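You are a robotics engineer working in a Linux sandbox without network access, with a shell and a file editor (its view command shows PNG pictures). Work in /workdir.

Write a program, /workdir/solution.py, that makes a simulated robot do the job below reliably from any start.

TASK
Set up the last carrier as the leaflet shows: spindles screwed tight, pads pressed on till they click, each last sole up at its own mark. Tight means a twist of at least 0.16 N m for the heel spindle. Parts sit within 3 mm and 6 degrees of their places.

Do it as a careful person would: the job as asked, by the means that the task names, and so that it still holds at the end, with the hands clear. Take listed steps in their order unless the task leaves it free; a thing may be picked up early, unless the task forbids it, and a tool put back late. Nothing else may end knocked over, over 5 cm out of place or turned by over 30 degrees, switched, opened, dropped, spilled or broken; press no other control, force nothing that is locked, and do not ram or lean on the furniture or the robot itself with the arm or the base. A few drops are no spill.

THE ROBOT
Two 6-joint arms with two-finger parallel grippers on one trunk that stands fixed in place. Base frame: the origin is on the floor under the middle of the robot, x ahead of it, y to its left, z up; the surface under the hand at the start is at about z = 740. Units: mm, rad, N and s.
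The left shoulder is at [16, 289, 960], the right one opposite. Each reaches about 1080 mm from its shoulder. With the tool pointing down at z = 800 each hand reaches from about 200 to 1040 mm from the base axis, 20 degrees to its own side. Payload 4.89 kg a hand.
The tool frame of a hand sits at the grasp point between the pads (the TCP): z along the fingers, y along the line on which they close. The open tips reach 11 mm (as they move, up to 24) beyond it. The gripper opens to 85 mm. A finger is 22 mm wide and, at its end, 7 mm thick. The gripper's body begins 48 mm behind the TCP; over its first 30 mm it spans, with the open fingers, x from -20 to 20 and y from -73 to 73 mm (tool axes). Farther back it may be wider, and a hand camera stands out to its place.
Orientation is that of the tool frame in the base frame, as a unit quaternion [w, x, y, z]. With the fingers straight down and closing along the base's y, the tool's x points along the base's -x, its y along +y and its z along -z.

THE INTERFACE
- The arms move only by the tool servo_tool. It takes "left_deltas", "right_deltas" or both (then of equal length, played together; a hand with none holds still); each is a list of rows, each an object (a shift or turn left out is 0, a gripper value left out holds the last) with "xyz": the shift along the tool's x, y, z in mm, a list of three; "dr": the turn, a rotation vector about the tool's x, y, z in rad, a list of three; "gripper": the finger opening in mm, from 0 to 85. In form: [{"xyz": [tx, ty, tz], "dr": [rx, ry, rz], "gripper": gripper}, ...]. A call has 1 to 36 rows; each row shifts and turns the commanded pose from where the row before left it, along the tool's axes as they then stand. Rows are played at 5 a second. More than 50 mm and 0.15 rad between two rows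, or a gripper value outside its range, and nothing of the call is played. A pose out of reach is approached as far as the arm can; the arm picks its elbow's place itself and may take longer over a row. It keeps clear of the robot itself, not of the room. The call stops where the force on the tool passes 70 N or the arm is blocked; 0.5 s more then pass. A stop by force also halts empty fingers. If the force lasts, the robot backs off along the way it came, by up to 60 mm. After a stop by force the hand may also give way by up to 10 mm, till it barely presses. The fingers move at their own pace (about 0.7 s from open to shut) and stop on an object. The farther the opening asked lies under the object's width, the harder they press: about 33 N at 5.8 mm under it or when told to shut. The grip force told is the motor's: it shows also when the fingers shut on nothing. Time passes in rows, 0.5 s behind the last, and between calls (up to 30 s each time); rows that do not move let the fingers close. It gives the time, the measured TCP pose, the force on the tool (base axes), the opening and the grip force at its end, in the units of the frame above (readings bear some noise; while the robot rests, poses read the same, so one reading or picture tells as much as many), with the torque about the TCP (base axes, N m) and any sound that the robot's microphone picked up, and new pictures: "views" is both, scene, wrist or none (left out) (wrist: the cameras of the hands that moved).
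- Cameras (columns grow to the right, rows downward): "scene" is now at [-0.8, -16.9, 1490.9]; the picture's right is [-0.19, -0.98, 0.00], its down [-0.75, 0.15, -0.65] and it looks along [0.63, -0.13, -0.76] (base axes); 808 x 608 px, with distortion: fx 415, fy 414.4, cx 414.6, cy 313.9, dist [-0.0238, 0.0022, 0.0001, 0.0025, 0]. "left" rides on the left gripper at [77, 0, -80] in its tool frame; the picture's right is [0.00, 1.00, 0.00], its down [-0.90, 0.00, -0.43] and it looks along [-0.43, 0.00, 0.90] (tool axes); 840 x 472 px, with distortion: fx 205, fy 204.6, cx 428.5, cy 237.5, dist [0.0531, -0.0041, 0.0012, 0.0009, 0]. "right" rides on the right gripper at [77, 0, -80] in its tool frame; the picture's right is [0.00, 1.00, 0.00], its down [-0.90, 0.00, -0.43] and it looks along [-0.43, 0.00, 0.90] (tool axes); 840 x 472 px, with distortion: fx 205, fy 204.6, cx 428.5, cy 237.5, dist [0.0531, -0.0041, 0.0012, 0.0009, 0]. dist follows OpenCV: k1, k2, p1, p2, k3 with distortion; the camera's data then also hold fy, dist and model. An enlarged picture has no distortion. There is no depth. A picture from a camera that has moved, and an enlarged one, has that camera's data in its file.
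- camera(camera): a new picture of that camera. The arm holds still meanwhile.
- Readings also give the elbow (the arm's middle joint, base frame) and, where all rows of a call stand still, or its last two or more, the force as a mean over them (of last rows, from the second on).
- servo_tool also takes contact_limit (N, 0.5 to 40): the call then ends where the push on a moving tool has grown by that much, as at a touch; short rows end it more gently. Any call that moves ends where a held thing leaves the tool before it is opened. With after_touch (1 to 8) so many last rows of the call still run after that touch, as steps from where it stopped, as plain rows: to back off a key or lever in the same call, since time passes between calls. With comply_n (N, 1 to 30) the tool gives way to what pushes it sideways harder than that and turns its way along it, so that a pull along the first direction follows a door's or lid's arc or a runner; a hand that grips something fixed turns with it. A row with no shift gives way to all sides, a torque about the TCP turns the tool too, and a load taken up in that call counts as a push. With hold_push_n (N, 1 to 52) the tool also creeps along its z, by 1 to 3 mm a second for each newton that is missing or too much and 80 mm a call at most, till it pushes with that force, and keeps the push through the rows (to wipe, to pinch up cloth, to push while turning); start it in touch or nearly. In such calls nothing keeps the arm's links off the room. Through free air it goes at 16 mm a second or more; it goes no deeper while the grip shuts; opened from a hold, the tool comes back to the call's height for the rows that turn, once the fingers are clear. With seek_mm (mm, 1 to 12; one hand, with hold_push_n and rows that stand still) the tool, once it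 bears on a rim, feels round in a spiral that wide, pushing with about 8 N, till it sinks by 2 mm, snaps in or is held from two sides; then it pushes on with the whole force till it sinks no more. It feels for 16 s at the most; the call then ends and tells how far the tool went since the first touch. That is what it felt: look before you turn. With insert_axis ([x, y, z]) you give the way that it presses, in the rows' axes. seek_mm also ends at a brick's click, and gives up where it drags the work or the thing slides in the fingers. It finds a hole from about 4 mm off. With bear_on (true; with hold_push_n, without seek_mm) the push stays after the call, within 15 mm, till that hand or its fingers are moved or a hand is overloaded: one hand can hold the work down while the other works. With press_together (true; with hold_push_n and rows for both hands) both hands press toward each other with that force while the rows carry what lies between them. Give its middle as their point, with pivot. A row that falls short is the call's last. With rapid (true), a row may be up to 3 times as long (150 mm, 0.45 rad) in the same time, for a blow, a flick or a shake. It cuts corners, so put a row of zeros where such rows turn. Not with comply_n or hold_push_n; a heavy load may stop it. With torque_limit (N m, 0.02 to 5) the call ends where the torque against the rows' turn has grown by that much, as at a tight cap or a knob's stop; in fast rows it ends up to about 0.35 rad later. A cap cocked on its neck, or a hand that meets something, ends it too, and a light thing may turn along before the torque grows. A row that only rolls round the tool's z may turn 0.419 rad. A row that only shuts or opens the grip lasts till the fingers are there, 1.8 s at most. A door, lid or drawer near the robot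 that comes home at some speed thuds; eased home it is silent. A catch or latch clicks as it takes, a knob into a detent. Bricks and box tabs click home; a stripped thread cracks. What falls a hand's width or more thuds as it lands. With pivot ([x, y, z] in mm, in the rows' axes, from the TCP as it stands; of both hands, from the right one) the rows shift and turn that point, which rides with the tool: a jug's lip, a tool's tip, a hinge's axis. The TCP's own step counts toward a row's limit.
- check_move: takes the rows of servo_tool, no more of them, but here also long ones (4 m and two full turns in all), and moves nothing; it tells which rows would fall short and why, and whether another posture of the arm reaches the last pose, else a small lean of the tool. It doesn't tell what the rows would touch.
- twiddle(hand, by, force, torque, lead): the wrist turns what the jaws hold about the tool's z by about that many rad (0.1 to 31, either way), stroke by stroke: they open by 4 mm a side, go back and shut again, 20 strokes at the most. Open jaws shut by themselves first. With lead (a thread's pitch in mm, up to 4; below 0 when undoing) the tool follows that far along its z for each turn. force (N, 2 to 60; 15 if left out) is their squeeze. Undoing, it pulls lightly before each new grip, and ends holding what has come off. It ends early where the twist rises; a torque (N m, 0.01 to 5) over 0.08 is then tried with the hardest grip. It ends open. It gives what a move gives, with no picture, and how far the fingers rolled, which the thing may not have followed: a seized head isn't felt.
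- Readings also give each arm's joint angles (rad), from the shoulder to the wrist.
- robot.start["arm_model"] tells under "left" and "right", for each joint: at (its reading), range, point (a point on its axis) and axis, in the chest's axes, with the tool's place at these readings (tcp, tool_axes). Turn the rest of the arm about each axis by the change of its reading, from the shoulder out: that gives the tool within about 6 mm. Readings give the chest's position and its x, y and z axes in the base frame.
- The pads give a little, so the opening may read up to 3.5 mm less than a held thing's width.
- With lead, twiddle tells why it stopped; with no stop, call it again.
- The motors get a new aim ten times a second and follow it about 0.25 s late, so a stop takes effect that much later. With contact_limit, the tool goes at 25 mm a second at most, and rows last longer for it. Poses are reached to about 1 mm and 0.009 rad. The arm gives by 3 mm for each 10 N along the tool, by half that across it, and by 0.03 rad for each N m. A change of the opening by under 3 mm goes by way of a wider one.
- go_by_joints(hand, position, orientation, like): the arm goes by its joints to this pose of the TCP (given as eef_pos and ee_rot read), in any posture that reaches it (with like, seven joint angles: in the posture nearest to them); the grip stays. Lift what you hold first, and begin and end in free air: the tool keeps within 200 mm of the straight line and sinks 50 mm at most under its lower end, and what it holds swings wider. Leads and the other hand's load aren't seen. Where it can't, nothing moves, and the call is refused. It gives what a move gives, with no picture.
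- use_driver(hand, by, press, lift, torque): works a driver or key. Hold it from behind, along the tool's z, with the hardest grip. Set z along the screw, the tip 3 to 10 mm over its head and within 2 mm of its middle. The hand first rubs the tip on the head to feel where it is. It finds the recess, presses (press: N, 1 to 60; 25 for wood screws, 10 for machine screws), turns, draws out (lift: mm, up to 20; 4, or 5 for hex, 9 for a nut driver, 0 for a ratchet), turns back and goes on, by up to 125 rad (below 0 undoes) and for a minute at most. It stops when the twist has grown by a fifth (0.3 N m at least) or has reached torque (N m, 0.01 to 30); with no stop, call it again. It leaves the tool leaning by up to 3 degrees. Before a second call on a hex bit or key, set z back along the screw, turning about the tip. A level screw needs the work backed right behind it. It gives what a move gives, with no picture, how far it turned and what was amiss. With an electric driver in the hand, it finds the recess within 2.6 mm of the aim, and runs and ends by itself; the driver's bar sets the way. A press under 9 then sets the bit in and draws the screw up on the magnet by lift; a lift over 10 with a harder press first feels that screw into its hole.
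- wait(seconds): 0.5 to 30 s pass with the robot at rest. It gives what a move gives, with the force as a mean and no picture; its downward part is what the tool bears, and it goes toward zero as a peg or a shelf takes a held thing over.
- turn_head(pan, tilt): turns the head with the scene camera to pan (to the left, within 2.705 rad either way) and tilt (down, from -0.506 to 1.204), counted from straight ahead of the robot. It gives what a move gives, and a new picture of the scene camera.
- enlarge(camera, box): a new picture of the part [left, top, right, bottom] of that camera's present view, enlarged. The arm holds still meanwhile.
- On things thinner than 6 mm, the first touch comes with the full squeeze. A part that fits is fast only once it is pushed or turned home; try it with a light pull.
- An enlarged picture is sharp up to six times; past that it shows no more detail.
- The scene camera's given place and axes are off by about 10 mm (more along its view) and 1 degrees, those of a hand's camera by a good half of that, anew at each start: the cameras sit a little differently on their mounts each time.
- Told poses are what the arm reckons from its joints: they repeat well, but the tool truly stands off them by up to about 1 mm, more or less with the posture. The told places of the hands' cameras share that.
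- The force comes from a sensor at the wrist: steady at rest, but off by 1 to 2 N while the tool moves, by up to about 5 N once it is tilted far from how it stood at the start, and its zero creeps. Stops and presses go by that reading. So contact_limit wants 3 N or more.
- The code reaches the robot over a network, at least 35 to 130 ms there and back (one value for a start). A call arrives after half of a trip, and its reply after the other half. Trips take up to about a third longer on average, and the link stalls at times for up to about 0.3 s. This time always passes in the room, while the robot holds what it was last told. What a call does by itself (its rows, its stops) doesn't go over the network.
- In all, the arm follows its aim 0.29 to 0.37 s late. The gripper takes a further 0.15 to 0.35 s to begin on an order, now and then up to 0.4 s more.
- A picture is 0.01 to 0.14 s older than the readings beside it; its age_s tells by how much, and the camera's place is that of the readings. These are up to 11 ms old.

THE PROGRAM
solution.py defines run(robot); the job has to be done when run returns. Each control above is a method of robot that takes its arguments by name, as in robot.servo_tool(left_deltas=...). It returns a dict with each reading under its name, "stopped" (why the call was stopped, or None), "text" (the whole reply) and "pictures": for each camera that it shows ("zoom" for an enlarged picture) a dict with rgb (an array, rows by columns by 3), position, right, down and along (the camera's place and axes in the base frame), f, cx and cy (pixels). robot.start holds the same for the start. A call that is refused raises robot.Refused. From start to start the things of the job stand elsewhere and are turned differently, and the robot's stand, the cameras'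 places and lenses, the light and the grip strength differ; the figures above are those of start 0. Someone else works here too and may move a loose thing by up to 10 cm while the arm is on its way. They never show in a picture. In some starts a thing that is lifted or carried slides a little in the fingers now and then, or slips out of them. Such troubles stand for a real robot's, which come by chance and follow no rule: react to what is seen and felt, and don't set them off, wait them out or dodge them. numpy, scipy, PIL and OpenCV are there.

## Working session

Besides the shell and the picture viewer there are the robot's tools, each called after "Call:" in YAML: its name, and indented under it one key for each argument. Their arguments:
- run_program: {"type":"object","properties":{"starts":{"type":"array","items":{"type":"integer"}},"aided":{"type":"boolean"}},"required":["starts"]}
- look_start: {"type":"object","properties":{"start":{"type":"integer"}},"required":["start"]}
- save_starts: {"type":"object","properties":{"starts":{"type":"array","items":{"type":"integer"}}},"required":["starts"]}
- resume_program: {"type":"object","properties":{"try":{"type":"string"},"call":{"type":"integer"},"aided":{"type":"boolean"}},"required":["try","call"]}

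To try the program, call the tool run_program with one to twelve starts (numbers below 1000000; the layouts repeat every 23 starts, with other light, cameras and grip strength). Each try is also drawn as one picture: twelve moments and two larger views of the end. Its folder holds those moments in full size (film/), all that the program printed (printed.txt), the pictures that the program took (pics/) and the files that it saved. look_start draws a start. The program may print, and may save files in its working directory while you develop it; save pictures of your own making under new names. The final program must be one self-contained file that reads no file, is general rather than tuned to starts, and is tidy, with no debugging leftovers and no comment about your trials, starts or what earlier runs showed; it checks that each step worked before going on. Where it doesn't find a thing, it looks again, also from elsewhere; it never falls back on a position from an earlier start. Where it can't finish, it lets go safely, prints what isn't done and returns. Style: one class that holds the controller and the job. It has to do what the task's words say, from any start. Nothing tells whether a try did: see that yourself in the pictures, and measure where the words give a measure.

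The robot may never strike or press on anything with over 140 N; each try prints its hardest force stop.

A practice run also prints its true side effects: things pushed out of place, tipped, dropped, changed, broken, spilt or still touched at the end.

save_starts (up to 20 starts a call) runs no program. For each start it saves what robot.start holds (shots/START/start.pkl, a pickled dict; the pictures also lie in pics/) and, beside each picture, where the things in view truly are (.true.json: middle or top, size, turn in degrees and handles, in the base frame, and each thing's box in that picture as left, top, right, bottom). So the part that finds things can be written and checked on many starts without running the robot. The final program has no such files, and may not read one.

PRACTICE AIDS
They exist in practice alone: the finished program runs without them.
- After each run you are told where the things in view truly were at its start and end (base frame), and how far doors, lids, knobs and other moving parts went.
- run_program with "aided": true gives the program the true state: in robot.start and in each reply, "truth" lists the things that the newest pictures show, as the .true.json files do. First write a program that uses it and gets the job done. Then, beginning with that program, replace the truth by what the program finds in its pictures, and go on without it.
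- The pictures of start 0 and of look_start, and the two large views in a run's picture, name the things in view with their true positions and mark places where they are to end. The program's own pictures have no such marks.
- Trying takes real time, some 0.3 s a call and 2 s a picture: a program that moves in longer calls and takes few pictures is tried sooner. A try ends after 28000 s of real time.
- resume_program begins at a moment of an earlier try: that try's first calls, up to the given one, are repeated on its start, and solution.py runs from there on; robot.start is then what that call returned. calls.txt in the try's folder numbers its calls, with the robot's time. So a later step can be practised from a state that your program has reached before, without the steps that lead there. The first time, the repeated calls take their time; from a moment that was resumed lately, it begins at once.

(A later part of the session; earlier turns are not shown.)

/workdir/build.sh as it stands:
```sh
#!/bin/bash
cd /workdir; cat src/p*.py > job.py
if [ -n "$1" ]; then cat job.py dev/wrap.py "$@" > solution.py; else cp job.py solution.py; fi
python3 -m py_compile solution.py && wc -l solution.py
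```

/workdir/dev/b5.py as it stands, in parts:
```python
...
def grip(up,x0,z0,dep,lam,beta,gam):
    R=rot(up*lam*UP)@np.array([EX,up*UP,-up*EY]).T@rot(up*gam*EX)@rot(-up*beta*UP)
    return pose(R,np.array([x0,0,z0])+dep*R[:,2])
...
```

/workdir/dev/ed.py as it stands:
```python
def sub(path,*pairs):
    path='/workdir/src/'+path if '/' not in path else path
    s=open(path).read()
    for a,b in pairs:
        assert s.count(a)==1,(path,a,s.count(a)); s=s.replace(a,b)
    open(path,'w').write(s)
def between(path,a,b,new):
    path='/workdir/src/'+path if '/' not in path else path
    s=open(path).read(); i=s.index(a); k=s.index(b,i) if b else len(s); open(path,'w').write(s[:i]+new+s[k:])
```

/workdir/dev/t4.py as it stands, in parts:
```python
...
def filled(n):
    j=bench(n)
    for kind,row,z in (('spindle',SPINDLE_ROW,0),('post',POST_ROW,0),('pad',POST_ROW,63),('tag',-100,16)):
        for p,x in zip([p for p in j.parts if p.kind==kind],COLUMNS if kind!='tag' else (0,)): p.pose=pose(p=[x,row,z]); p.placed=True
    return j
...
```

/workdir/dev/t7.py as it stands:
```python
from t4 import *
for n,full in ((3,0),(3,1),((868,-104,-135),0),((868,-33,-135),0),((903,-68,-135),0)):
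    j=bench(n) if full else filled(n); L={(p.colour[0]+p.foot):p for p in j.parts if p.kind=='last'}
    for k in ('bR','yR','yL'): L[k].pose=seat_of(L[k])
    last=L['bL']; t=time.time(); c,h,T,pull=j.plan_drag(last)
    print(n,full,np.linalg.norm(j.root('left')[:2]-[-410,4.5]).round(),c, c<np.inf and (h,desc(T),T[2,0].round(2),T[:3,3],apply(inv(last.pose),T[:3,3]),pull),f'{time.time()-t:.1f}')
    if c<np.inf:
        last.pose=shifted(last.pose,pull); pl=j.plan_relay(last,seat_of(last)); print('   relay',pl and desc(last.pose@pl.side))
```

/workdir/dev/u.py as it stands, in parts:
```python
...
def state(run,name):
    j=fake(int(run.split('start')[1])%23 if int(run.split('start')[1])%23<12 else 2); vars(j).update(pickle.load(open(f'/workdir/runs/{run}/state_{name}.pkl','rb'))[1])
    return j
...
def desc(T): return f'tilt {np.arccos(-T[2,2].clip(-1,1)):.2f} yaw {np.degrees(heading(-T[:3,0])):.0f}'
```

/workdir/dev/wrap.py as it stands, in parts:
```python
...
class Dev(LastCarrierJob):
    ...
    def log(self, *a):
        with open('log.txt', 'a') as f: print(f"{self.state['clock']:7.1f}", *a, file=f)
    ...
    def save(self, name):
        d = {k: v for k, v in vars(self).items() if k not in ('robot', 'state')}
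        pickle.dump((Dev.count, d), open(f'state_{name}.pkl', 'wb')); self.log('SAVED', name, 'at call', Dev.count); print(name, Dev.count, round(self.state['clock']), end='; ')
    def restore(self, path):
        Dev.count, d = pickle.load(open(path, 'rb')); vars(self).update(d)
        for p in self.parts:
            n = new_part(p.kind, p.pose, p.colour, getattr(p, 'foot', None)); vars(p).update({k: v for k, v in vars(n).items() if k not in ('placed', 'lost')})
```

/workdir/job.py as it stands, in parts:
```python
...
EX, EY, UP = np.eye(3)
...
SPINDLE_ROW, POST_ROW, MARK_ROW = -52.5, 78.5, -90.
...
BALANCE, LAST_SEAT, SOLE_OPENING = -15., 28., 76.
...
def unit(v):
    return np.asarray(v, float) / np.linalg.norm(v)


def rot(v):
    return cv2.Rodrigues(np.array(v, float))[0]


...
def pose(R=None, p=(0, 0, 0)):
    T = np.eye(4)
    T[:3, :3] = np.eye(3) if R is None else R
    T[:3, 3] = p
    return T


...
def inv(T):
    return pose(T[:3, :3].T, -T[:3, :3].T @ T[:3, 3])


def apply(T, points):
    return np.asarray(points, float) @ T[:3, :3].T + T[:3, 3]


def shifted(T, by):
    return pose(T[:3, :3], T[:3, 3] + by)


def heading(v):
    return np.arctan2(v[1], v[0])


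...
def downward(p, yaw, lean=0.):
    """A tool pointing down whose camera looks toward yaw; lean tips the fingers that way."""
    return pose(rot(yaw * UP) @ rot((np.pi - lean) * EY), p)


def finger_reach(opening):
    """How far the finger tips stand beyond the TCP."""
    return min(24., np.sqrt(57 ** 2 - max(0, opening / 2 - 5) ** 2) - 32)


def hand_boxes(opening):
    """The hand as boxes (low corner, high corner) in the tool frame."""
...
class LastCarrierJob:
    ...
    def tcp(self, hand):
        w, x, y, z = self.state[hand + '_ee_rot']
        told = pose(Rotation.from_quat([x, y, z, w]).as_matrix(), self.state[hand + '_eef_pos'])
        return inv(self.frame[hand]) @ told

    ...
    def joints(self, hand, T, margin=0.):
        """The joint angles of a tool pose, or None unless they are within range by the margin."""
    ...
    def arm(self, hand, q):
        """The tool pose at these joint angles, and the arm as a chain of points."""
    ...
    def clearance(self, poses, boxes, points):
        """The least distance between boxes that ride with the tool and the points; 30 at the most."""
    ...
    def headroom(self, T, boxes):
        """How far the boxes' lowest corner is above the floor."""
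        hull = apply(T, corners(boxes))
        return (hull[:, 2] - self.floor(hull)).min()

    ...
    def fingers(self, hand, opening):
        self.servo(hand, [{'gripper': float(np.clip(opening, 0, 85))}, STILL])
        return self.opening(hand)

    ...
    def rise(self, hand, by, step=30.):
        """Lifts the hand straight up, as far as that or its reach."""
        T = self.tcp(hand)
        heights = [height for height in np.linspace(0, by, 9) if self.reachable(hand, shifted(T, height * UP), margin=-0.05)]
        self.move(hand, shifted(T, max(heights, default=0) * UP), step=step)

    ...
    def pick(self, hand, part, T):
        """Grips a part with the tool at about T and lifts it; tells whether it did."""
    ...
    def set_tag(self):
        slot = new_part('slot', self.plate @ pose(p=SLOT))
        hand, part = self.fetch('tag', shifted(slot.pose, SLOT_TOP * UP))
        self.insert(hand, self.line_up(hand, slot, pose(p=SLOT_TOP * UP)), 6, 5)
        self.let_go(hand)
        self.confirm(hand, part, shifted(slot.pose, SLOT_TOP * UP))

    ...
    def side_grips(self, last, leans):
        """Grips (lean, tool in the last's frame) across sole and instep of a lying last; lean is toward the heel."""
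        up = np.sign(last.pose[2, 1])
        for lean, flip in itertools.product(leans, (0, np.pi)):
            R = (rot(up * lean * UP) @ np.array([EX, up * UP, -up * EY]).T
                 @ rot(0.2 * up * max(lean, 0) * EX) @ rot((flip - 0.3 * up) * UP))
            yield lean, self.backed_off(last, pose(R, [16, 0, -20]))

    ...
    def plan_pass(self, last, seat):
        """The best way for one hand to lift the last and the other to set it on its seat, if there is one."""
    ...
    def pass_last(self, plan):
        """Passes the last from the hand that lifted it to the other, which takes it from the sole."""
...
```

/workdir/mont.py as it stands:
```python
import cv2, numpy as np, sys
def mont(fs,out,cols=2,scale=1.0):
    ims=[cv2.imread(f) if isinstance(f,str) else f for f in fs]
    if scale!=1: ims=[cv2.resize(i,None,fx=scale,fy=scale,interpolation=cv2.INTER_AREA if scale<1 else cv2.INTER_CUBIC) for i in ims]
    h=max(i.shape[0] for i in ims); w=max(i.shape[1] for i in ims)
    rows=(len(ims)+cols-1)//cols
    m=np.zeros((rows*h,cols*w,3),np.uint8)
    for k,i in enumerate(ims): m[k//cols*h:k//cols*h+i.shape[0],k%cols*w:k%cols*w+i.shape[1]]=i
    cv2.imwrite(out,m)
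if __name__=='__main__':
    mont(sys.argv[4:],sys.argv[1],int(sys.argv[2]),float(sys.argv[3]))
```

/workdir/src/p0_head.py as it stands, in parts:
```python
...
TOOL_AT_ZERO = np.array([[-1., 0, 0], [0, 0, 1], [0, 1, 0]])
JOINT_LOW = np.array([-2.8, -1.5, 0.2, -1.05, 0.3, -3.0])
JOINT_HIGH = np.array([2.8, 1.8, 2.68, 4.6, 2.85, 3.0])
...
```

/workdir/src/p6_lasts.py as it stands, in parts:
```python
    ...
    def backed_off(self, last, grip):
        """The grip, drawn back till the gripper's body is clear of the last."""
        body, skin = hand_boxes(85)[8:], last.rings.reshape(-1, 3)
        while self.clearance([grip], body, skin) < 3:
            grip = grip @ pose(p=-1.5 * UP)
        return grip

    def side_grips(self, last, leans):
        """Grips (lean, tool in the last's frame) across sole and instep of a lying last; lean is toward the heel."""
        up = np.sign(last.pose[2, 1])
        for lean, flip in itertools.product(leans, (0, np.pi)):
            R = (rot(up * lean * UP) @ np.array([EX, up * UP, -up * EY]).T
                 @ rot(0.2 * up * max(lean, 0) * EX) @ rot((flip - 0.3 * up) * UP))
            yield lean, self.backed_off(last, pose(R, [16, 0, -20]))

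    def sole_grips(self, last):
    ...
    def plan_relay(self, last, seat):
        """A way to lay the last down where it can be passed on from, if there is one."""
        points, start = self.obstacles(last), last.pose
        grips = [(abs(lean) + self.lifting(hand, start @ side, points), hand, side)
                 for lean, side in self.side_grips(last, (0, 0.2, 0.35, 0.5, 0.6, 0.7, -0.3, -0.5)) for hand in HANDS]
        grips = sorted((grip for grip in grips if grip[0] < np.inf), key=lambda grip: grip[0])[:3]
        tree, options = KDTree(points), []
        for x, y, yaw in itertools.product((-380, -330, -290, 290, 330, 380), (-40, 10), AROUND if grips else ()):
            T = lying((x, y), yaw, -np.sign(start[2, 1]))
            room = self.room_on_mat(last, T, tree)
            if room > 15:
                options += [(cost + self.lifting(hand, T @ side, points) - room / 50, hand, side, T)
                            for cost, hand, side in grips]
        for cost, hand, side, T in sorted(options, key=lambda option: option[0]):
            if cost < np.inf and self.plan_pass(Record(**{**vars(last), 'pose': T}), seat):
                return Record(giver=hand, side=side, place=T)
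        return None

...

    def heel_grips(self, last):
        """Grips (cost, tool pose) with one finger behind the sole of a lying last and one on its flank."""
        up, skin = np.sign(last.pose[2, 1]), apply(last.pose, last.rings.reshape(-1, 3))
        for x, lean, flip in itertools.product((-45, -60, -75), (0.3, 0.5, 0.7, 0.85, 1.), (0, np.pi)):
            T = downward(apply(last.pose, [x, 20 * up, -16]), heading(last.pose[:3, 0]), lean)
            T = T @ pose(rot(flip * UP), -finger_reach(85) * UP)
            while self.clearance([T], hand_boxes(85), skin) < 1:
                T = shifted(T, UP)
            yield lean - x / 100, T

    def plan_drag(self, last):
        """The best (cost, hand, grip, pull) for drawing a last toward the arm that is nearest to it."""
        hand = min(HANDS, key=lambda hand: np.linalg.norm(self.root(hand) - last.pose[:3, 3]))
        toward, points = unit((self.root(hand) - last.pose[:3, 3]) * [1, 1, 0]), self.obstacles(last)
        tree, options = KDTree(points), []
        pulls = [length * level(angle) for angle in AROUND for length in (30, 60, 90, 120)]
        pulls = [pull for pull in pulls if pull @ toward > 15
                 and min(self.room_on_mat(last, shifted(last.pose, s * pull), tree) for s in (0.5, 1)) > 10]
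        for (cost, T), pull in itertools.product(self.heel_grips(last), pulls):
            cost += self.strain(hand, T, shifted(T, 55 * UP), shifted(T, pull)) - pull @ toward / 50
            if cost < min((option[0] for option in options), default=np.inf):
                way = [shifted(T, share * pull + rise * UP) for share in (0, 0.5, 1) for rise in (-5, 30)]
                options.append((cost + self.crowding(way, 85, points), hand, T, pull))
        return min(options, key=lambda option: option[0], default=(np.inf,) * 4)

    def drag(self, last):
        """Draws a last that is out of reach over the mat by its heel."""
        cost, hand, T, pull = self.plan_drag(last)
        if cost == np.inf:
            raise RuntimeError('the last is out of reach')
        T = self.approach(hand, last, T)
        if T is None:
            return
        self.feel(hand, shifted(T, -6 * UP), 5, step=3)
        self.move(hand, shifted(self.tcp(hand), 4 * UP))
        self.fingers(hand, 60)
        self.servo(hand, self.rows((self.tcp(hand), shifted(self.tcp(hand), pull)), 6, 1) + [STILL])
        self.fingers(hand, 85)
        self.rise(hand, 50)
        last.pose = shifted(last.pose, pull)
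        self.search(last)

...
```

```bash
cd /workdir && ls runs | tr '\n' ' '; echo; grep -i "drag" runs/014_start3/log.txt | cut -c1-230 | head -14
```

```text
002_start1 003_start1 004_start2 005_start2 006_start2 007_start2 008_start2 009_start2 009_start3 009_start6 009_start8 010_start2 010_start3 010_start6 010_start8 011_start0 011_start3 011_start7 011_start9 012_start0 012_start33 012_start7 012_start9 013_start0 013_start3 013_start7 014_start0 014_start2 014_start3 014_start7 015_start3 
  183.0 58 drag/travel/move l 13  [-418.91  -37.15   82.28] F [-1.6 -3.2  3.7] M [ 0.06 -0.33 -0.31] w 3.4 0.0
  184.7 59 run/drag/move l 5  [-418.84  -39.06   71.18] F [-0.6 -4.   5.4] M [ 0.06 -0.27 -0.25] w 3.4 0.0
  186.1 60 run/drag/lifting_force l 3  [-418.77  -38.99   71.18] F [-0.4 -4.5  6.1] M [ 0.08 -0.26 -0.26] w 3.4 0.2
  187.5 61 run/drag/feel l 15 {'contact_limit': 5} [-418.56  -39.2    71.08] F [-0.6 -3.1  5. ] M [ 0.02 -0.29 -0.25] w 3.4 0.1 stopped in row 4 (left hand): the force on the tool changed by as much as was asked; the commanded pos
  193.9 62 <module>/run/drag l 28 {'hold_push_n': 17.8, 'insert_axis': [0.7512804051402928, 0.0, 0.659983145884982]} [-301.32  -69.04   33.48] F [-0.1 -0.8 19.9] M [-1.83 -1.42  0.05] w 3.4 0.0
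  195.4 63 drag/rise/move l 4  [-301.32  -71.02   64.48] F [-1.  -3.4  2.7] M [ 0.13 -0.33 -0.36] w 3.4 0.0
  200.9 SAVED drag at call 65
```

```bash
cd /workdir/dev && cat > t9.py <<'E'
from t4 import *
def dense(last):
    r=last.rings
    r=np.concatenate([np.linspace(a,b,3,endpoint=False) for a,b in zip(r,r[1:])])
    r=np.concatenate([np.linspace(r[:,i],r[:,(i+1)%r.shape[1]],3,endpoint=False,axis=1) for i in range(r.shape[1])],1)
    n=np.cross(np.gradient(r,axis=0),np.roll(r,-1,1)-np.roll(r,1,1)); n/=np.linalg.norm(n,axis=2,keepdims=True)
    n*=np.sign((n*(r-r.mean((0,1)))).sum()); return r.reshape(-1,3),n.reshape(-1,3)
def contacts(G,P,N):
    p=apply(inv(G),P); n=N@G[:3,:3]
    for w in np.arange(85,30,-1.):
        e=finger_reach(w); m=(np.abs(p[:,0])<11)&(p[:,2]<e)&(p[:,2]>e-38)
        if not m.any(): continue
        i=np.flatnonzero(m); a,b=i[p[i,1].argmax()],i[p[i,1].argmin()]
        if p[a,1]-p[b,1]>=w:
            d=unit(p[a]-p[b]); return w,P[a],P[b],np.degrees(np.arccos(n[a]@d)),np.degrees(np.arccos(-n[b]@d)),(p[a,1]+p[b,1])/2
if __name__=='__main__':
  n=eval(sys.argv[1]); j=filled(n); L={(p.colour[0]+p.foot):p for p in j.parts if p.kind=='last'}
  last=L['bL']; P,N=dense(last); skin=last.rings.reshape(-1,3); out=[]; B=hand_boxes(85)
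  for x,z,yaw,lean,roll in itertools.product((-30,-22,-14,-6,2,10),(-20,-16,-12,-8),(0.15,0.3,0.45,0.6),(0.7,0.85,1.),(-0.3,-0.15,0,0.15,0.3)):
    T=downward(apply(last.pose,[x,0,z]),heading(last.pose[:3,0])+yaw,lean)@pose(rot((np.pi+roll)*UP),-8*UP)
    if j.joints('left',shifted(T,20*UP),-0.08) is None: continue
    for k in range(40):
        if j.clearance([inv(last.pose)@T],B,skin)>=2: break
        T=shifted(T,1.5*UP)
    q=j.joints('left',T,-0.08)
    if q is None: continue
    c=contacts(inv(last.pose)@T,P,N)
    if c: out.append((max(c[3],c[4]),x,z,yaw,lean,roll,k*1.5,q[2],c))
  out.sort(key=lambda o:o[0])
  for o in out[:25]: print(f'{o[0]:.0f}',o[1:7],f'elbow {o[7]:.2f} w {o[8][0]}',o[8][1].round(),o[8][2].round(),f'{o[8][3]:.0f} {o[8][4]:.0f} off {o[8][5]:.0f}')
E
time python3 t9.py 3
```

```text
37 (-14, -12, 0.6, 1.0, 0.3, 22.5) elbow 0.16 w 74.0 [ 1.  5. 21.] [-38.  26. -42.] 34 37 off 4
54 (-14, -8, 0.6, 1.0, 0.3, 22.5) elbow 0.23 w 75.0 [-0.  6. 22.] [-40.  26. -42.] 54 38 off -0
57 (-14, -12, 0.6, 1.0, 0, 34.5) elbow 0.20 w 55.0 [ 4. 21. -2.] [-40.  26. -42.] 57 57 off -8
58 (-14, -8, 0.6, 1.0, 0, 39.0) elbow 0.27 w 51.0 [ 1. 23. -4.] [-36.  26. -42.] 58 55 off -12
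58 (-22, -16, 0.6, 1.0, 0, 31.5) elbow 0.26 w 64.0 [-2. 19.  3.] [-50.  26. -44.] 58 58 off -4
60 (-22, -12, 0.45, 1.0, 0, 30.0) elbow 0.19 w 62.0 [-6. 19.  6.] [-50.  26. -44.] 60 54 off -6
60 (-30, -20, 0.6, 1.0, 0, 28.5) elbow 0.30 w 71.0 [-6. 19.  6.] [-62.  26. -46.] 60 58 off 0
60 (-22, -20, 0.6, 1.0, 0, 27.0) elbow 0.19 w 69.0 [-0. 18.  4.] [-54.  26. -45.] 59 60 off -1
60 (-22, -12, 0.6, 1.0, 0, 36.0) elbow 0.31 w 58.0 [-5. 22.  0.] [-47.  26. -43.] 60 57 off -7
61 (-22, -12, 0.6, 0.85, 0, 36.0) elbow 0.17 w 57.0 [-6. 22.  1.] [-46.  26. -43.] 61 55 off -7
61 (-22, -8, 0.6, 1.0, 0.15, 31.5) elbow 0.34 w 64.0 [-6. 17.  9.] [-46.  26. -43.] 61 49 off -6
62 (-30, -20, 0.6, 0.85, 0, 24.0) elbow 0.15 w 76.0 [-8. 17. 10.] [-64.  26. -46.] 62 55 off 1
62 (-14, -8, 0.6, 1.0, 0.15, 31.5) elbow 0.25 w 60.0 [ 1. 15.  7.] [-36.  26. -42.] 62 45 off -6
62 (-14, -12, 0.6, 1.0, 0.15, 25.5) elbow 0.17 w 69.0 [ 2. 12. 11.] [-44.  26. -43.] 62 50 off -3
62 (-22, -8, 0.6, 1.0, 0, 40.5) elbow 0.36 w 51.0 [-6. 25. -4.] [-42.  26. -43.] 62 57 off -11
62 (-30, -16, 0.6, 0.85, 0, 30.0) elbow 0.23 w 69.0 [-11.  20.   7.] [-59.  26. -46.] 62 55 off -3
62 (-22, -12, 0.6, 1.0, 0.15, 27.0) elbow 0.29 w 71.0 [-5. 15. 12.] [-50.  26. -44.] 62 50 off -2
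62 (-22, -20, 0.6, 1.0, 0.15, 25.5) elbow 0.18 w 71.0 [-0. 13. 12.] [-47.  26. -43.] 62 50 off 6
63 (-22, -8, 0.45, 1.0, 0, 34.5) elbow 0.26 w 56.0 [-10.  22.   3.] [-46.  26. -43.] 63 52 off -10
63 (-30, -20, 0.6, 1.0, 0.15, 30.0) elbow 0.31 w 68.0 [-10.  17.  12.] [-50.  26. -44.] 63 49 off 7
63 (-22, -8, 0.6, 0.85, 0, 40.5) elbow 0.24 w 51.0 [-8. 25. -3.] [-42.  26. -43.] 63 55 off -11
63 (-30, -20, 0.45, 1.0, 0, 24.0) elbow 0.17 w 74.0 [-11.  17.  13.] [-64.  26. -46.] 63 53 off 3
63 (-30, -16, 0.6, 1.0, 0, 33.0) elbow 0.35 w 66.0 [-10.  22.   3.] [-58.  26. -45.] 63 58 off -3
63 (-22, -16, 0.6, 1.0, 0.15, 22.5) elbow 0.24 w 78.0 [-4. 11. 17.] [-54.  26. -45.] 63 50 off 1
64 (-22, -8, 0.6, 0.85, 0.15, 30.0) elbow 0.22 w 66.0 [-8. 16. 13.] [-47.  26. -43.] 64 47 off -5
real	0m6.122s
user	0m5.311s
sys	0m0.882s
```

```bash
cd /workdir/dev && cat > t10.py <<'E'
from t9 import *
n=eval(sys.argv[1]); turn=float(sys.argv[2]); j=filled(n); L={(p.colour[0]+p.foot):p for p in j.parts if p.kind=='last'}
last=L['bL']; P,N=dense(last); skin=last.rings.reshape(-1,3); out=[]; B=hand_boxes(85)
piv=pose(p=apply(last.pose,[40,0,-25])); last.pose=piv@pose(rot(turn*UP))@inv(piv)@last.pose
for x,z,yaw,lean,roll in itertools.product((-38,-30,-22,-14,-6,2),(-22,-18,-14,-10,-6),np.array((0.3,0.45,0.6,0.75,0.9))-turn,(0.7,0.85,1.,1.1),(0.15,0.3,0.45,0.6,0.75)):
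    T=downward(apply(last.pose,[x,0,z]),heading(last.pose[:3,0])+yaw,lean)@pose(rot((np.pi+roll)*UP),-8*UP)
    if j.joints('left',shifted(T,25*UP),-0.1) is None: continue
    for k in range(40):
        if j.clearance([inv(last.pose)@T],B,skin)>=2 and j.headroom(T,hand_boxes(70))>3: break
        T=shifted(T,1.5*UP)
    q=j.joints('left',T,-0.1)
    if q is None: continue
    c=contacts(inv(last.pose)@T,P,N)
    if c: out.append((max(c[3],c[4]),x,z,round(yaw,2),lean,roll,k*1.5,q[2],c,j.arm('left',q)[1][:,2].min(),j.headroom(T,B)))
out.sort(key=lambda o:o[0])
for o in out[:14]: print(f'{o[0]:.0f}',[float(a) for a in o[1:7]],f'elbow {o[7]:.2f} w {o[8][0]}',o[8][1].round(),o[8][2].round(),f'{o[8][3]:.0f} {o[8][4]:.0f} off {o[8][5]:.0f} low {o[9]:.0f} head {o[10]:.0f}')
E
(python3 t10.py 3 0 > /tmp/a; python3 t10.py "(868,-104,-135)" 0 >/tmp/c) & python3 t10.py 3 0.35 > /tmp/b; wait; cat /tmp/a; echo; cat /tmp/b; echo; cat /tmp/c
```

```text
35 [-6.0, -6.0, 0.75, 1.1, 0.45, 22.5] elbow 0.13 w 70.0 [ 4.  5. 18.] [-29.  26. -41.] 35 28 off -3 low 66 head 23
37 [-6.0, -6.0, 0.75, 1.0, 0.45, 21.0] elbow 0.13 w 71.0 [ 2.  5. 19.] [-29.  26. -41.] 37 27 off -3 low 91 head 24
37 [-14.0, -10.0, 0.75, 1.0, 0.45, 27.0] elbow 0.24 w 72.0 [ 1.  5. 21.] [-30.  26. -41.] 37 28 off 6 low 97 head 30
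38 [-14.0, -6.0, 0.9, 1.1, 0.45, 25.5] elbow 0.21 w 75.0 [ 2.  5. 19.] [-36.  26. -42.] 33 38 off -0 low 68 head 25
38 [-14.0, -6.0, 0.9, 1.0, 0.45, 25.5] elbow 0.21 w 75.0 [ 2.  5. 19.] [-36.  26. -42.] 33 38 off -1 low 95 head 27
38 [-14.0, -6.0, 0.75, 1.0, 0.45, 22.5] elbow 0.27 w 78.0 [-4.  5. 26.] [-36.  26. -42.] 38 32 off 0 low 92 head 24
38 [-14.0, -6.0, 0.75, 1.1, 0.45, 22.5] elbow 0.27 w 78.0 [-4.  5. 26.] [-36.  26. -42.] 38 32 off 0 low 65 head 22
39 [-14.0, -6.0, 0.45, 1.0, 0.3, 21.0] elbow 0.11 w 76.0 [-5.  5. 28.] [-38.  26. -42.] 39 32 off 1 low 94 head 28
40 [-14.0, -10.0, 0.6, 1.0, 0.3, 21.0] elbow 0.19 w 77.0 [-0.  5. 23.] [-41.  26. -42.] 34 40 off 1 low 92 head 29
41 [-14.0, -10.0, 0.9, 1.0, 0.45, 22.5] elbow 0.13 w 77.0 [ 4.  0. 18.] [-40.  26. -42.] 22 41 off 1 low 92 head 25
41 [-14.0, -6.0, 0.6, 1.1, 0.45, 28.5] elbow 0.26 w 71.0 [-0.  5. 23.] [-26.  26. -41.] 41 20 off 4 low 72 head 28
42 [-14.0, -10.0, 0.9, 1.1, 0.45, 22.5] elbow 0.12 w 78.0 [ 6. -1. 16.] [-40.  26. -42.] 22 42 off 1 low 66 head 23
43 [-14.0, -6.0, 0.75, 1.0, 0.6, 31.5] elbow 0.29 w 70.0 [-2.  4. 24.] [-22.  27. -40.] 36 43 off 9 low 101 head 28
44 [-14.0, -10.0, 0.9, 1.0, 0.6, 34.5] elbow 0.18 w 66.0 [ 4.  5. 18.] [-23.  28. -39.] 39 44 off 12 low 104 head 32

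36 [-6.0, -14.0, 0.4, 1.1, 0.3, 21.0] elbow 0.14 w 67.0 [ 2.  5. 19.] [-30.  26. -41.] 36 29 off 5 low 66 head 30
38 [-14.0, -14.0, 0.55, 1.1, 0.3, 24.0] elbow 0.24 w 71.0 [ 2.  5. 19.] [-36.  26. -42.] 33 38 off 6 low 68 head 32
38 [-6.0, -10.0, 0.4, 1.1, 0.3, 18.0] elbow 0.16 w 73.0 [-2.  5. 24.] [-35.  26. -42.] 38 31 off 2 low 62 head 26
40 [-6.0, -10.0, 0.4, 1.0, 0.3, 16.5] elbow 0.16 w 73.0 [-4.  5. 26.] [-34.  26. -42.] 40 28 off 3 low 87 head 25
41 [-14.0, -6.0, 0.4, 1.0, 0.3, 21.0] elbow 0.34 w 76.0 [-6.  5. 29.] [-36.  26. -42.] 41 30 off 2 low 90 head 28
46 [-6.0, -14.0, 0.4, 1.0, 0.15, 15.0] elbow 0.10 w 71.0 [ 2.  5. 19.] [-41.  24. -42.] 30 46 off 1 low 87 head 31
47 [-6.0, -14.0, 0.4, 1.1, 0.15, 19.5] elbow 0.13 w 67.0 [ 6.  7. 14.] [-41.  26. -42.] 47 46 off -1 low 65 head 32
49 [-6.0, -10.0, 0.4, 1.0, 0.15, 19.5] elbow 0.17 w 66.0 [ 4.  7. 16.] [-38.  26. -42.] 49 41 off -3 low 90 head 34
51 [-14.0, -22.0, 0.55, 1.1, 0.15, 22.5] elbow 0.18 w 71.0 [ 7.  8. 12.] [-44.  26. -43.] 50 51 off 7 low 68 head 36
51 [-6.0, -18.0, 0.4, 1.1, 0.3, 25.5] elbow 0.11 w 62.0 [ 7.  6. 14.] [-24.  27. -41.] 51 25 off 9 low 71 head 35
52 [-14.0, -18.0, 0.55, 1.0, 0.15, 19.5] elbow 0.20 w 75.0 [ 2.  8. 17.] [-47.  26. -43.] 52 48 off 3 low 91 head 35
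53 [-14.0, -18.0, 0.55, 1.1, 0.15, 22.5] elbow 0.21 w 72.0 [ 6.  9. 12.] [-47.  26. -43.] 53 52 off 2 low 67 head 35
54 [-14.0, -14.0, 0.55, 1.1, 0.15, 24.0] elbow 0.24 w 71.0 [ 4. 10. 13.] [-46.  26. -43.] 54 51 off -1 low 68 head 36
54 [-14.0, -18.0, 0.55, 1.1, 0.3, 27.0] elbow 0.22 w 67.0 [ 4.  8. 15.] [-32.  26. -41.] 54 35 off 10 low 72 head 36
```

```bash
cd /workdir/dev && cat ed.py && python3 - <<'E'
from ed import *
between('p6_lasts.py','    def heel_grips(self, last):','    def plan_drag(self, last):','''    def heel_grips(self, last):
        """Grips (cost, tool pose) that reach flat over the heel of a lying last, round its waist and instep."""
        up, skin = np.sign(last.pose[2, 1]), apply(last.pose, last.rings.reshape(-1, 3))
        for x, yaw, lean in itertools.product((-6, -14, -22), (0.6, 0.75), (0.9, 1.)):
            T = downward(apply(last.pose, [x, 0, -7]), heading(last.pose[:3, 0]) + up * yaw, lean)
            T = T @ pose(rot((np.pi + 0.45 * up) * UP), -8 * UP)
            while self.clearance([T], hand_boxes(85), skin) < 1:
                T = shifted(T, UP)
            yield abs(x + 12) / 20 + abs(yaw - 0.75) + abs(lean - 1), T

''')
sub('p0_head.py',('[-2.8, -1.5, 0.2, -1.05','[-2.8, -1.5, 0.12, -1.05'))
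E
cd .. && ./build.sh && cd dev && python3 t7.py; python3 t4.py 1 5
```

```text
def sub(path,*pairs):
    path='/workdir/src/'+path if '/' not in path else path
    s=open(path).read()
    for a,b in pairs:
        assert s.count(a)==1,(path,a,s.count(a)); s=s.replace(a,b)
    open(path,'w').write(s)
def between(path,a,b,new):
    path='/workdir/src/'+path if '/' not in path else path
    s=open(path).read(); i=s.index(a); k=s.index(b,i) if b else len(s); open(path,'w').write(s[:i]+new+s[k:])
1571 solution.py
3 0 1084.0 -1.4223990611160293 ('left', 'tilt 1.00 yaw -97', np.float64(0.76), array([-414.88,  -14.  ,   42.61]), array([-16.18,  25.13,  -7.67]), array([115.91, -31.06,   0.  ])) 0.8
   relay tilt 0.54 yaw 96
3 1 1084.0 -1.2360275318258174 ('left', 'tilt 0.90 yaw -93', np.float64(0.71), array([-415.15,  -13.62,   40.26]), array([-16.1 ,  22.75,  -7.48]), array([115.91, -31.06,   0.  ])) 0.9
   relay tilt 0.54 yaw 96
(868, -104, -135) 0 1126.0 inf False 0.6
(868, -33, -135) 0 1114.0 inf False 0.6
(903, -68, -135) 0 1154.0 inf False 0.6
1 bR pass right tilt 0.35 yaw 76 side [ 17.75  -4.14 -20.  ] sole [-28.   0. -24.] tilt 0.15 yaw 90 meet [330. -40. 215.] 30 tilt 1.57 yaw 7 tilt 0.15 yaw 30 apart 5.1 0.9s
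1 yR pass right tilt 0.35 yaw 76 side [ 17.75  -4.14 -20.  ] sole [-28.   0. -24.] tilt 0.15 yaw 90 meet [330. -40. 215.] 30 tilt 1.57 yaw 7 tilt 0.15 yaw 30 apart 5.1 0.9s
1 yL relay left tilt 0.40 yaw 97 [ 16.   0. -20.] to [330.  10.] 120 tilt 0.40 yaw 135 1.2s
1 yL pass right tilt 0.35 yaw 142 side [ 17.75   4.14 -20.  ] sole [-28.   0. -24.] tilt 0.15 yaw 90 meet [330. -40. 215.] 120 tilt 1.57 yaw 143 tilt 0.15 yaw 120 apart 5.1 0.3s
1 bL relay left tilt 0.88 yaw 96 [ -6.01  26.13 -15.19] to [330.  10.] 120 tilt 0.88 yaw 134 1.9s
1 bL pass right tilt 0.35 yaw 142 side [ 17.75   4.14 -20.  ] sole [-28.   0. -24.] tilt 0.15 yaw 90 meet [330. -40. 215.] 120 tilt 1.57 yaw 143 tilt 0.15 yaw 120 apart 5.1 0.8s
5 bR pass right tilt 0.35 yaw 76 side [ 17.75  -4.14 -20.  ] sole [-28.   0. -24.] tilt 0.15 yaw 90 meet [330. -40. 215.] 30 tilt 1.57 yaw 7 tilt 0.15 yaw 30 apart 5.1 0.6s
5 yR pass right tilt 0.35 yaw 76 side [ 17.75  -4.14 -20.  ] sole [-28.   0. -24.] tilt 0.15 yaw 90 meet [330. -40. 215.] 30 tilt 1.57 yaw 7 tilt 0.15 yaw 30 apart 5.1 0.5s
5 yL relay left tilt 0.54 yaw 96 [ 16.   0. -20.] to [330.  10.] 120 tilt 0.54 yaw 134 0.9s
5 yL pass right tilt 0.35 yaw 142 side [ 17.75   4.14 -20.  ] sole [-28.   0. -24.] tilt 0.15 yaw 90 meet [330. -40. 215.] 120 tilt 1.57 yaw 143 tilt 0.15 yaw 120 apart 5.1 0.3s
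5 bL relay left tilt 0.88 yaw 96 [ -6.01  26.13 -15.19] to [330.  10.] 120 tilt 0.88 yaw 134 1.1s
5 bL pass right tilt 0.35 yaw 142 side [ 17.75   4.14 -20.  ] sole [-28.   0. -24.] tilt 0.15 yaw 90 meet [330. -40. 215.] 120 tilt 1.57 yaw 143 tilt 0.15 yaw 120 apart 5.1 0.6s
```

```bash
cd /workdir/dev && python3 - <<'E'
from t4 import *
j=filled(3); L={(p.colour[0]+p.foot):p for p in j.parts if p.kind=='last'}
for l,s in j.side_grips(L['bL'],(-0.5,-0.3,0,0.2,0.35,0.45,0.5,0.55,0.6,0.7)): print(l,s[:3,3],desc(L['bL'].pose@s), round(j.headroom(L['bL'].pose@s,hand_boxes(60))))
E
cat > d4.py <<'E'
def run(robot):
    j = Dev.__new__(Dev); j.robot = robot; j.state = dict(robot.start); t = time.time(); clock = robot.start['clock']
    j.restore('/workdir/runs/014_start3/state_yL.pkl' if clock < 400 else '/workdir/runs/014_start2/state_p-156.pkl')
    L = {p.colour[0] + p.foot: p for p in j.parts if p.kind == 'last'}
    def only_pass(last):
        R = np.array([EY, EX, -UP]).T; pl = j.plan_pass(last, pose(R, [last.column, SPINDLE_ROW, LAST_SEAT] - R @ last.thimble))
        if not j.pick(pl.giver, last, last.pose @ pl.side): raise RuntimeError('no pick')
        j.save('picked'); j.pass_last(pl)
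    if clock < 400:
        steps = [('drag', j.drag, L['bL']), ('pass', only_pass, L['bR'])]
    else:
        Dev.count = 255; j.rise('left', 40)
        pad = min((p for p in j.parts if p.kind == 'pad'), key=lambda p: np.linalg.norm(p.pose[:2, 3] - [-146, -159])); pad.pose = pose(p=[156, POST_ROW, 63]); pad.placed = True
        steps = [('bR', j.set_last, L['bR']), ('d', j.set_pad, -156), ('t', lambda _: j.set_tag(), 0), ('yL', j.set_last, L['yL'])]
    for name, step, arg in steps:
        try: step(arg); j.save(name)
        except Exception as e:
            print(name, 'FAILED', repr(e)[:300]); j.log('FAILED', traceback.format_exc()); break
    print('wall', time.time() - t)
E
python3 - <<'E'
from u import *
j=state('014_start3','yL')
for p in j.parts:
    if p.kind=='last': print(p.colour,p.foot,p.pose[:3,3])
E
cd .. && ./build.sh dev/d4.py
```

```text
-0.5 [ 19.6    6.58 -20.  ] tilt 0.44 yaw -74 11
-0.5 [ 19.6    6.58 -20.  ] tilt 0.44 yaw 106 11
-0.3 [ 16.89   2.87 -20.  ] tilt 0.28 yaw -78 10
-0.3 [ 16.89   2.87 -20.  ] tilt 0.28 yaw 102 10
0 [ 16.   0. -20.] tilt 0.24 yaw -81 10
0 [ 16.   0. -20.] tilt 0.24 yaw 99 10
0.2 [ 16.   0. -20.] tilt 0.40 yaw -83 9
0.2 [ 16.   0. -20.] tilt 0.40 yaw 97 9
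0.35 [ 16.   0. -20.] tilt 0.54 yaw -84 10
0.35 [ 16.   0. -20.] tilt 0.54 yaw 96 10
0.45 [ 16.   0. -20.] tilt 0.64 yaw -84 10
0.45 [ 11.45   9.42 -19.06] tilt 0.64 yaw 96 19
0.5 [ 15.28   1.31 -19.85] tilt 0.68 yaw -84 12
0.5 [  8.13  14.41 -18.35] tilt 0.68 yaw 96 23
0.55 [ 13.66   3.81 -19.51] tilt 0.73 yaw -84 14
0.55 [  5.09  17.79 -17.69] tilt 0.73 yaw 96 27
0.6 [ 11.8    6.15 -19.1 ] tilt 0.78 yaw -84 17
0.6 [  1.71  20.89 -16.95] tilt 0.78 yaw 96 29
0.7 [  4.52  13.63 -17.49] tilt 0.88 yaw -84 24
0.7 [ -6.01  26.13 -15.19] tilt 0.88 yaw 96 22
blue R [280.6    5.21  18.18]
blue L [-409.88    4.76   18.61]
yellow R [411.02   6.01  18.33]
yellow L [-100.    15.    30.4]
1631 solution.py
```

Call:
resume_program:
  try: "014_start3"
  call: 57
  aided: true

```text
start 3: the program ran to its end; ended at 260 s after 33 calls; force stops 0; side effects: carrier last3 is still touched; picture: runs/016_start3/film.png
truly, at the start (base frame, mm): carrier plate middle [832.0, -68.0, 763.0], turned -135.0 degrees; toe post middle [519.0, -123.0, 799.0], turned -135.0 degrees; left-foot yellow last middle [1033.0, 127.0, 779.0], turned -53.0 degrees; toe post middle [477.0, -166.0, 799.0], turned -135.0 degrees; right-foot yellow last middle [545.0, -362.0, 779.0], turned -37.0 degrees; toe post middle [434.0, -208.0, 799.0], turned -135.0 degrees; left-foot blue last middle [1125.0, 218.0, 779.0], turned -53.0 degrees; toe post middle [392.0, -250.0, 799.0], turned -135.0 degrees; right-foot blue last middle [637.0, -269.0, 779.0], turned -37.0 degrees; lot tag middle [703.0, 61.0, 774.0], turned -135.0 degrees; heel spindle middle [1014.0, 372.0, 800.0], turned -135.0 degrees; toe pad middle [868.0, 189.0, 757.0], turned -20.0 degrees; heel spindle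 middle [972.0, 329.0, 800.0], turned -135.0 degrees; toe pad middle [728.0, 114.0, 757.0], turned -30.0 degrees; heel spindle middle [929.0, 287.0, 800.0], turned -135.0 degrees; toe pad middle [663.0, 22.0, 757.0], turned 76.0 degrees
truly, at the end (base frame, mm): carrier plate middle [832.0, -68.0, 763.0], turned -135.0 degrees; toe post middle [519.0, -123.0, 799.0], turned -135.0 degrees; left-foot yellow last middle [912.0, -8.0, 793.0], turned -53.0 degrees; toe post middle [477.0, -166.0, 799.0], turned -135.0 degrees; right-foot yellow last middle [545.0, -362.0, 779.0], turned -37.0 degrees; toe post middle [434.0, -208.0, 799.0], turned -135.0 degrees; left-foot blue last middle [1026.0, 166.0, 779.0], turned -51.0 degrees; toe post middle [392.0, -250.0, 799.0], turned -135.0 degrees; right-foot blue last middle [572.0, -271.0, 974.0], turned -107.0 degrees; lot tag middle [703.0, 61.0, 774.0], turned -135.0 degrees; toe pad middle [868.0, 189.0, 757.0], turned -20.0 degrees; toe pad middle [728.0, 114.0, 757.0], turned -30.0 degrees; toe pad middle [663.0, 22.0, 757.0], turned 76.0 degrees; heel spindle middle [887.0, 244.0, 800.0], turned -135.0 degrees; toe pad middle [630.0, -28.0, 757.0], turned 176.0 degrees; carrier board middle [809.0, -45.0, 755.0], turned -135.0 degrees
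drag 69 209; picked 77 231; pass 90 260; wall 147.45023250579834
```

```bash
cd /workdir && ./lg 016_start3 0 999
```

```text
58 travel/move r 6 [778.0 171.7 359.3] F [1 0.1 0.5] w 85.1 0.0
59 travel/move l 26 [-415.6 -13.7 119.5] F [-1.1 -3.3 3.4] w 85.1 0.1
60 look left approach/view_of
 fit settle last 0.95 [-409.85 4.99 18.56] moved [0.03 0.24 -0.04] [0.01 0 0]
61 approach/move l 5 [-414.8 -13.0 88.6] F [-1.7 -3.4 3.8] w 85.1 0.0
62 drag/feel l 19 {5} [-415.2 -11.8 39.8] F [-2.8 -2.8 4.2] w 85.1 0.3 TOUCH19 
63 drag/move l 3 [-414.9 -11.3 44.0] F [-1.5 -3.6 3.4] w 85.1 0.1
64 drag/fingers l 2 [-414.0 -10.6 54.5] F [-1 -2.1 13.2] w 62.7 17.2
65 <module>/run/drag l 21 [-304.3 -41.6 56.0] F [-2.8 -2.8 6] w 60.4 3.7 stopped in row 21 (left hand): the held thing left the tool; the commanded pose is now the measured one
66 drag/fingers l 2 [-304.3 -41.6 55.2] F [-2 -3.2 4.2] w 85.1 0.0
67 rise/move l 4 [-304.1 -41.7 105.1] F [-1.6 -3.5 2.8] w 85.1 0.0
68 travel/move l 8 [-294.3 -127.8 229.1] F [-0.1 -1.1 1.1] w 85.1 0.1
69 look left <genexpr>/view_from_above
SAVED drag at call 69
70 travel/move l 19 [-249.9 -758.8 356.9] F [-0.3 -0.4 0.2] w 85.1 0.0
71 travel/move r 16 [297.2 23.9 119.4] F [-0.2 -0.1 0.7] w 85.1 0.1
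72 look right approach/view_of
 fit settle last 0.99 [280.61 5.4 18.23] moved [0 0.2 0.06] [0 0 0]
73 approach/move r 6 [296.8 24.8 76.6] F [0.3 0 1.1] w 85.1 0.1
74 pick/feel r 10 {7} [295.8 24.2 29.0] F [0.7 0.1 1.1] w 85.1 0.1
75 pick/move r 3 [296.8 24.8 28.3] F [0.3 0.3 1.3] w 85.1 0.1
76 take/fingers r 2 [296.5 25.1 29.8] F [-0.4 1.7 2.7] w 58.5 42.8
77 rise/move r 9 [297.5 24.4 78.0] F [0.5 -0.2 -5.4] w 58.5 42.7
SAVED picked at call 77
78 travel/move r 22 [342.7 -25.9 235.7] F [-1.1 -2.8 -5.1] w 58.5 43.1
79 travel/move l 26 [296.3 -60.6 318.5] F [-0.7 0.2 0.6] w 76.0 0.1
80 look right pass_last/measure_last
81 look left pass_last/measure_last
 sight measure_last last 0.84 in tool [22.62 16.11 10.93] moved [2.44 1.27 0.32] [0.08 0.01 0]
82 pass_last/move l 6 [296.9 -51.6 278.4] F [-0.8 0.3 0.7] w 76.0 0.1
83 pass_last/feel l 9 {6} [302.3 -50.9 239.3] F [-0.5 0.8 0.4] w 76.0 0.0
84 pass_last/fingers l 2 [302.3 -50.9 239.1] F [-0.1 -0.1 1.7] w 65.7 42.8
85 pass_last/fingers r 2 [342.9 -26.2 235.9] F [-1 -2.6 -1] w 70.3 0.1
86 pass_last/move r 8 [332.0 62.7 235.3] F [-0.7 -2.7 1.6] w 70.3 0.0
87 pass_last/fingers r 2 [332.0 62.9 235.3] F [-0.6 -3 1.2] w 85.1 0.0
88 look left pass_last/measure_last
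89 look right pass_last/measure_last
 sight measure_last last 0.88 in tool [-24.78 0.79 28.17] moved [-0.45 0.48 -0.25] [-0.01 -0.01 0.01]
90 travel/move r 22 [777.0 173.3 358.3] F [1.2 0.3 -0.1] w 85.1 0.1
SAVED pass at call 90
```

View /workdir/runs/016_start3/film.png

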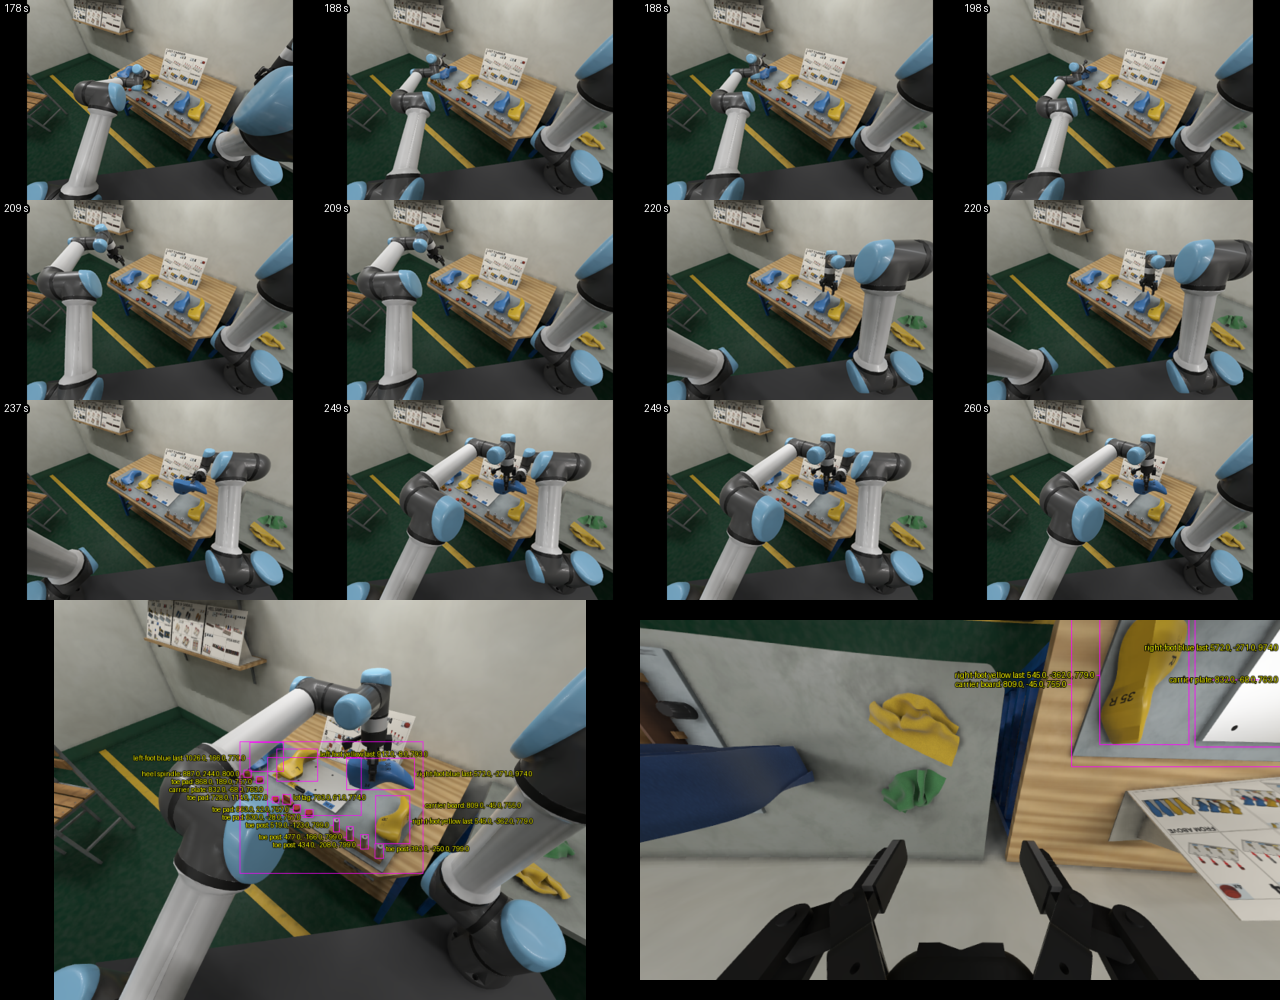

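```bash
cd /workdir/dev && python3 - <<'E'
from ed import *
sub('p6_lasts.py',('''            yield lean, self.backed_off(last, pose(R, [16, 0, -20]))
''','''            grip = self.backed_off(last, pose(R, [16, 0, -20]))
            if abs(grip[1, 3]) < 7:
                yield lean, grip
'''),('(0, 0.2, 0.35, 0.5, 0.6, 0.7, -0.3, -0.5)','(0, 0.2, 0.35, 0.5, 0.6, -0.3, -0.5)'),
('''shifted(self.tcp(hand), 4 * UP))
        self.fingers(hand, 60)''','''shifted(self.tcp(hand), 3 * UP))
        self.fingers(hand, 63)'''))
E
cd .. && ./build.sh dev/d4.py
```

```text
1633 solution.py
```

Call:
resume_program:
  try: "014_start2"
  call: 255
  aided: true

```text
start 2: the program ran to its end; ended at 650 s after 36 calls; force stops 0; side effects: none; picture: runs/017_start2/film.png
truly, at the start (base frame, mm): carrier plate middle [690.0, -68.0, 763.0], turned -135.0 degrees; toe post middle [378.0, -123.0, 799.0], turned -135.0 degrees; left-foot yellow last middle [892.0, 127.0, 779.0], turned -53.0 degrees; toe post middle [335.0, -166.0, 799.0], turned -135.0 degrees; right-foot yellow last middle [403.0, -362.0, 779.0], turned -37.0 degrees; toe post middle [293.0, -208.0, 799.0], turned -135.0 degrees; left-foot blue last middle [984.0, 218.0, 779.0], turned -53.0 degrees; toe post middle [250.0, -250.0, 799.0], turned -135.0 degrees; right-foot blue last middle [496.0, -269.0, 779.0], turned -37.0 degrees; lot tag middle [561.0, 61.0, 774.0], turned -135.0 degrees; heel spindle middle [873.0, 372.0, 800.0], turned -135.0 degrees; toe pad middle [660.0, 206.0, 757.0], turned 66.0 degrees; heel spindle middle [830.0, 329.0, 800.0], turned -135.0 degrees; toe pad middle [681.0, 148.0, 757.0], turned 176.0 degrees; heel spindle middle [788.0, 287.0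, 800.0], turned -135.0 degrees; toe pad middle [536.0, 4.0, 757.0], turned 124.0 degrees
truly, at the end (base frame, mm): carrier plate middle [690.0, -68.0, 763.0], turned -135.0 degrees; toe post middle [378.0, -123.0, 799.0], turned -135.0 degrees; left-foot yellow last middle [892.0, 127.0, 779.0], turned -53.0 degrees; toe post middle [855.0, -14.0, 791.0], turned -105.0 degrees; right-foot yellow last middle [403.0, -362.0, 779.0], turned -37.0 degrees; toe post middle [636.0, -234.0, 791.0], turned -120.0 degrees; left-foot blue last middle [983.0, 218.0, 779.0], turned -53.0 degrees; toe post middle [250.0, -250.0, 799.0], turned -135.0 degrees; right-foot blue last middle [594.0, -192.0, 846.0], turned -45.0 degrees; lot tag middle [561.0, 61.0, 774.0], turned -135.0 degrees; heel spindle middle [543.0, -141.0, 792.0], turned 179.0 degrees; toe pad middle [660.0, 206.0, 757.0], turned 66.0 degrees; heel spindle middle [830.0, 329.0, 800.0], turned -135.0 degrees; toe pad middle [636.0, -234.0, 832.0], turned 115.0 degrees; heel spindle middle [788.0, 287.0, 800.0], turned -135.0 degrees; toe pad middle [536.0, 4.0, 757.0], turned 124.0 degrees
bR FAILED RuntimeError('the last is not seen on its seat')
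wall 111.09493088722229
```

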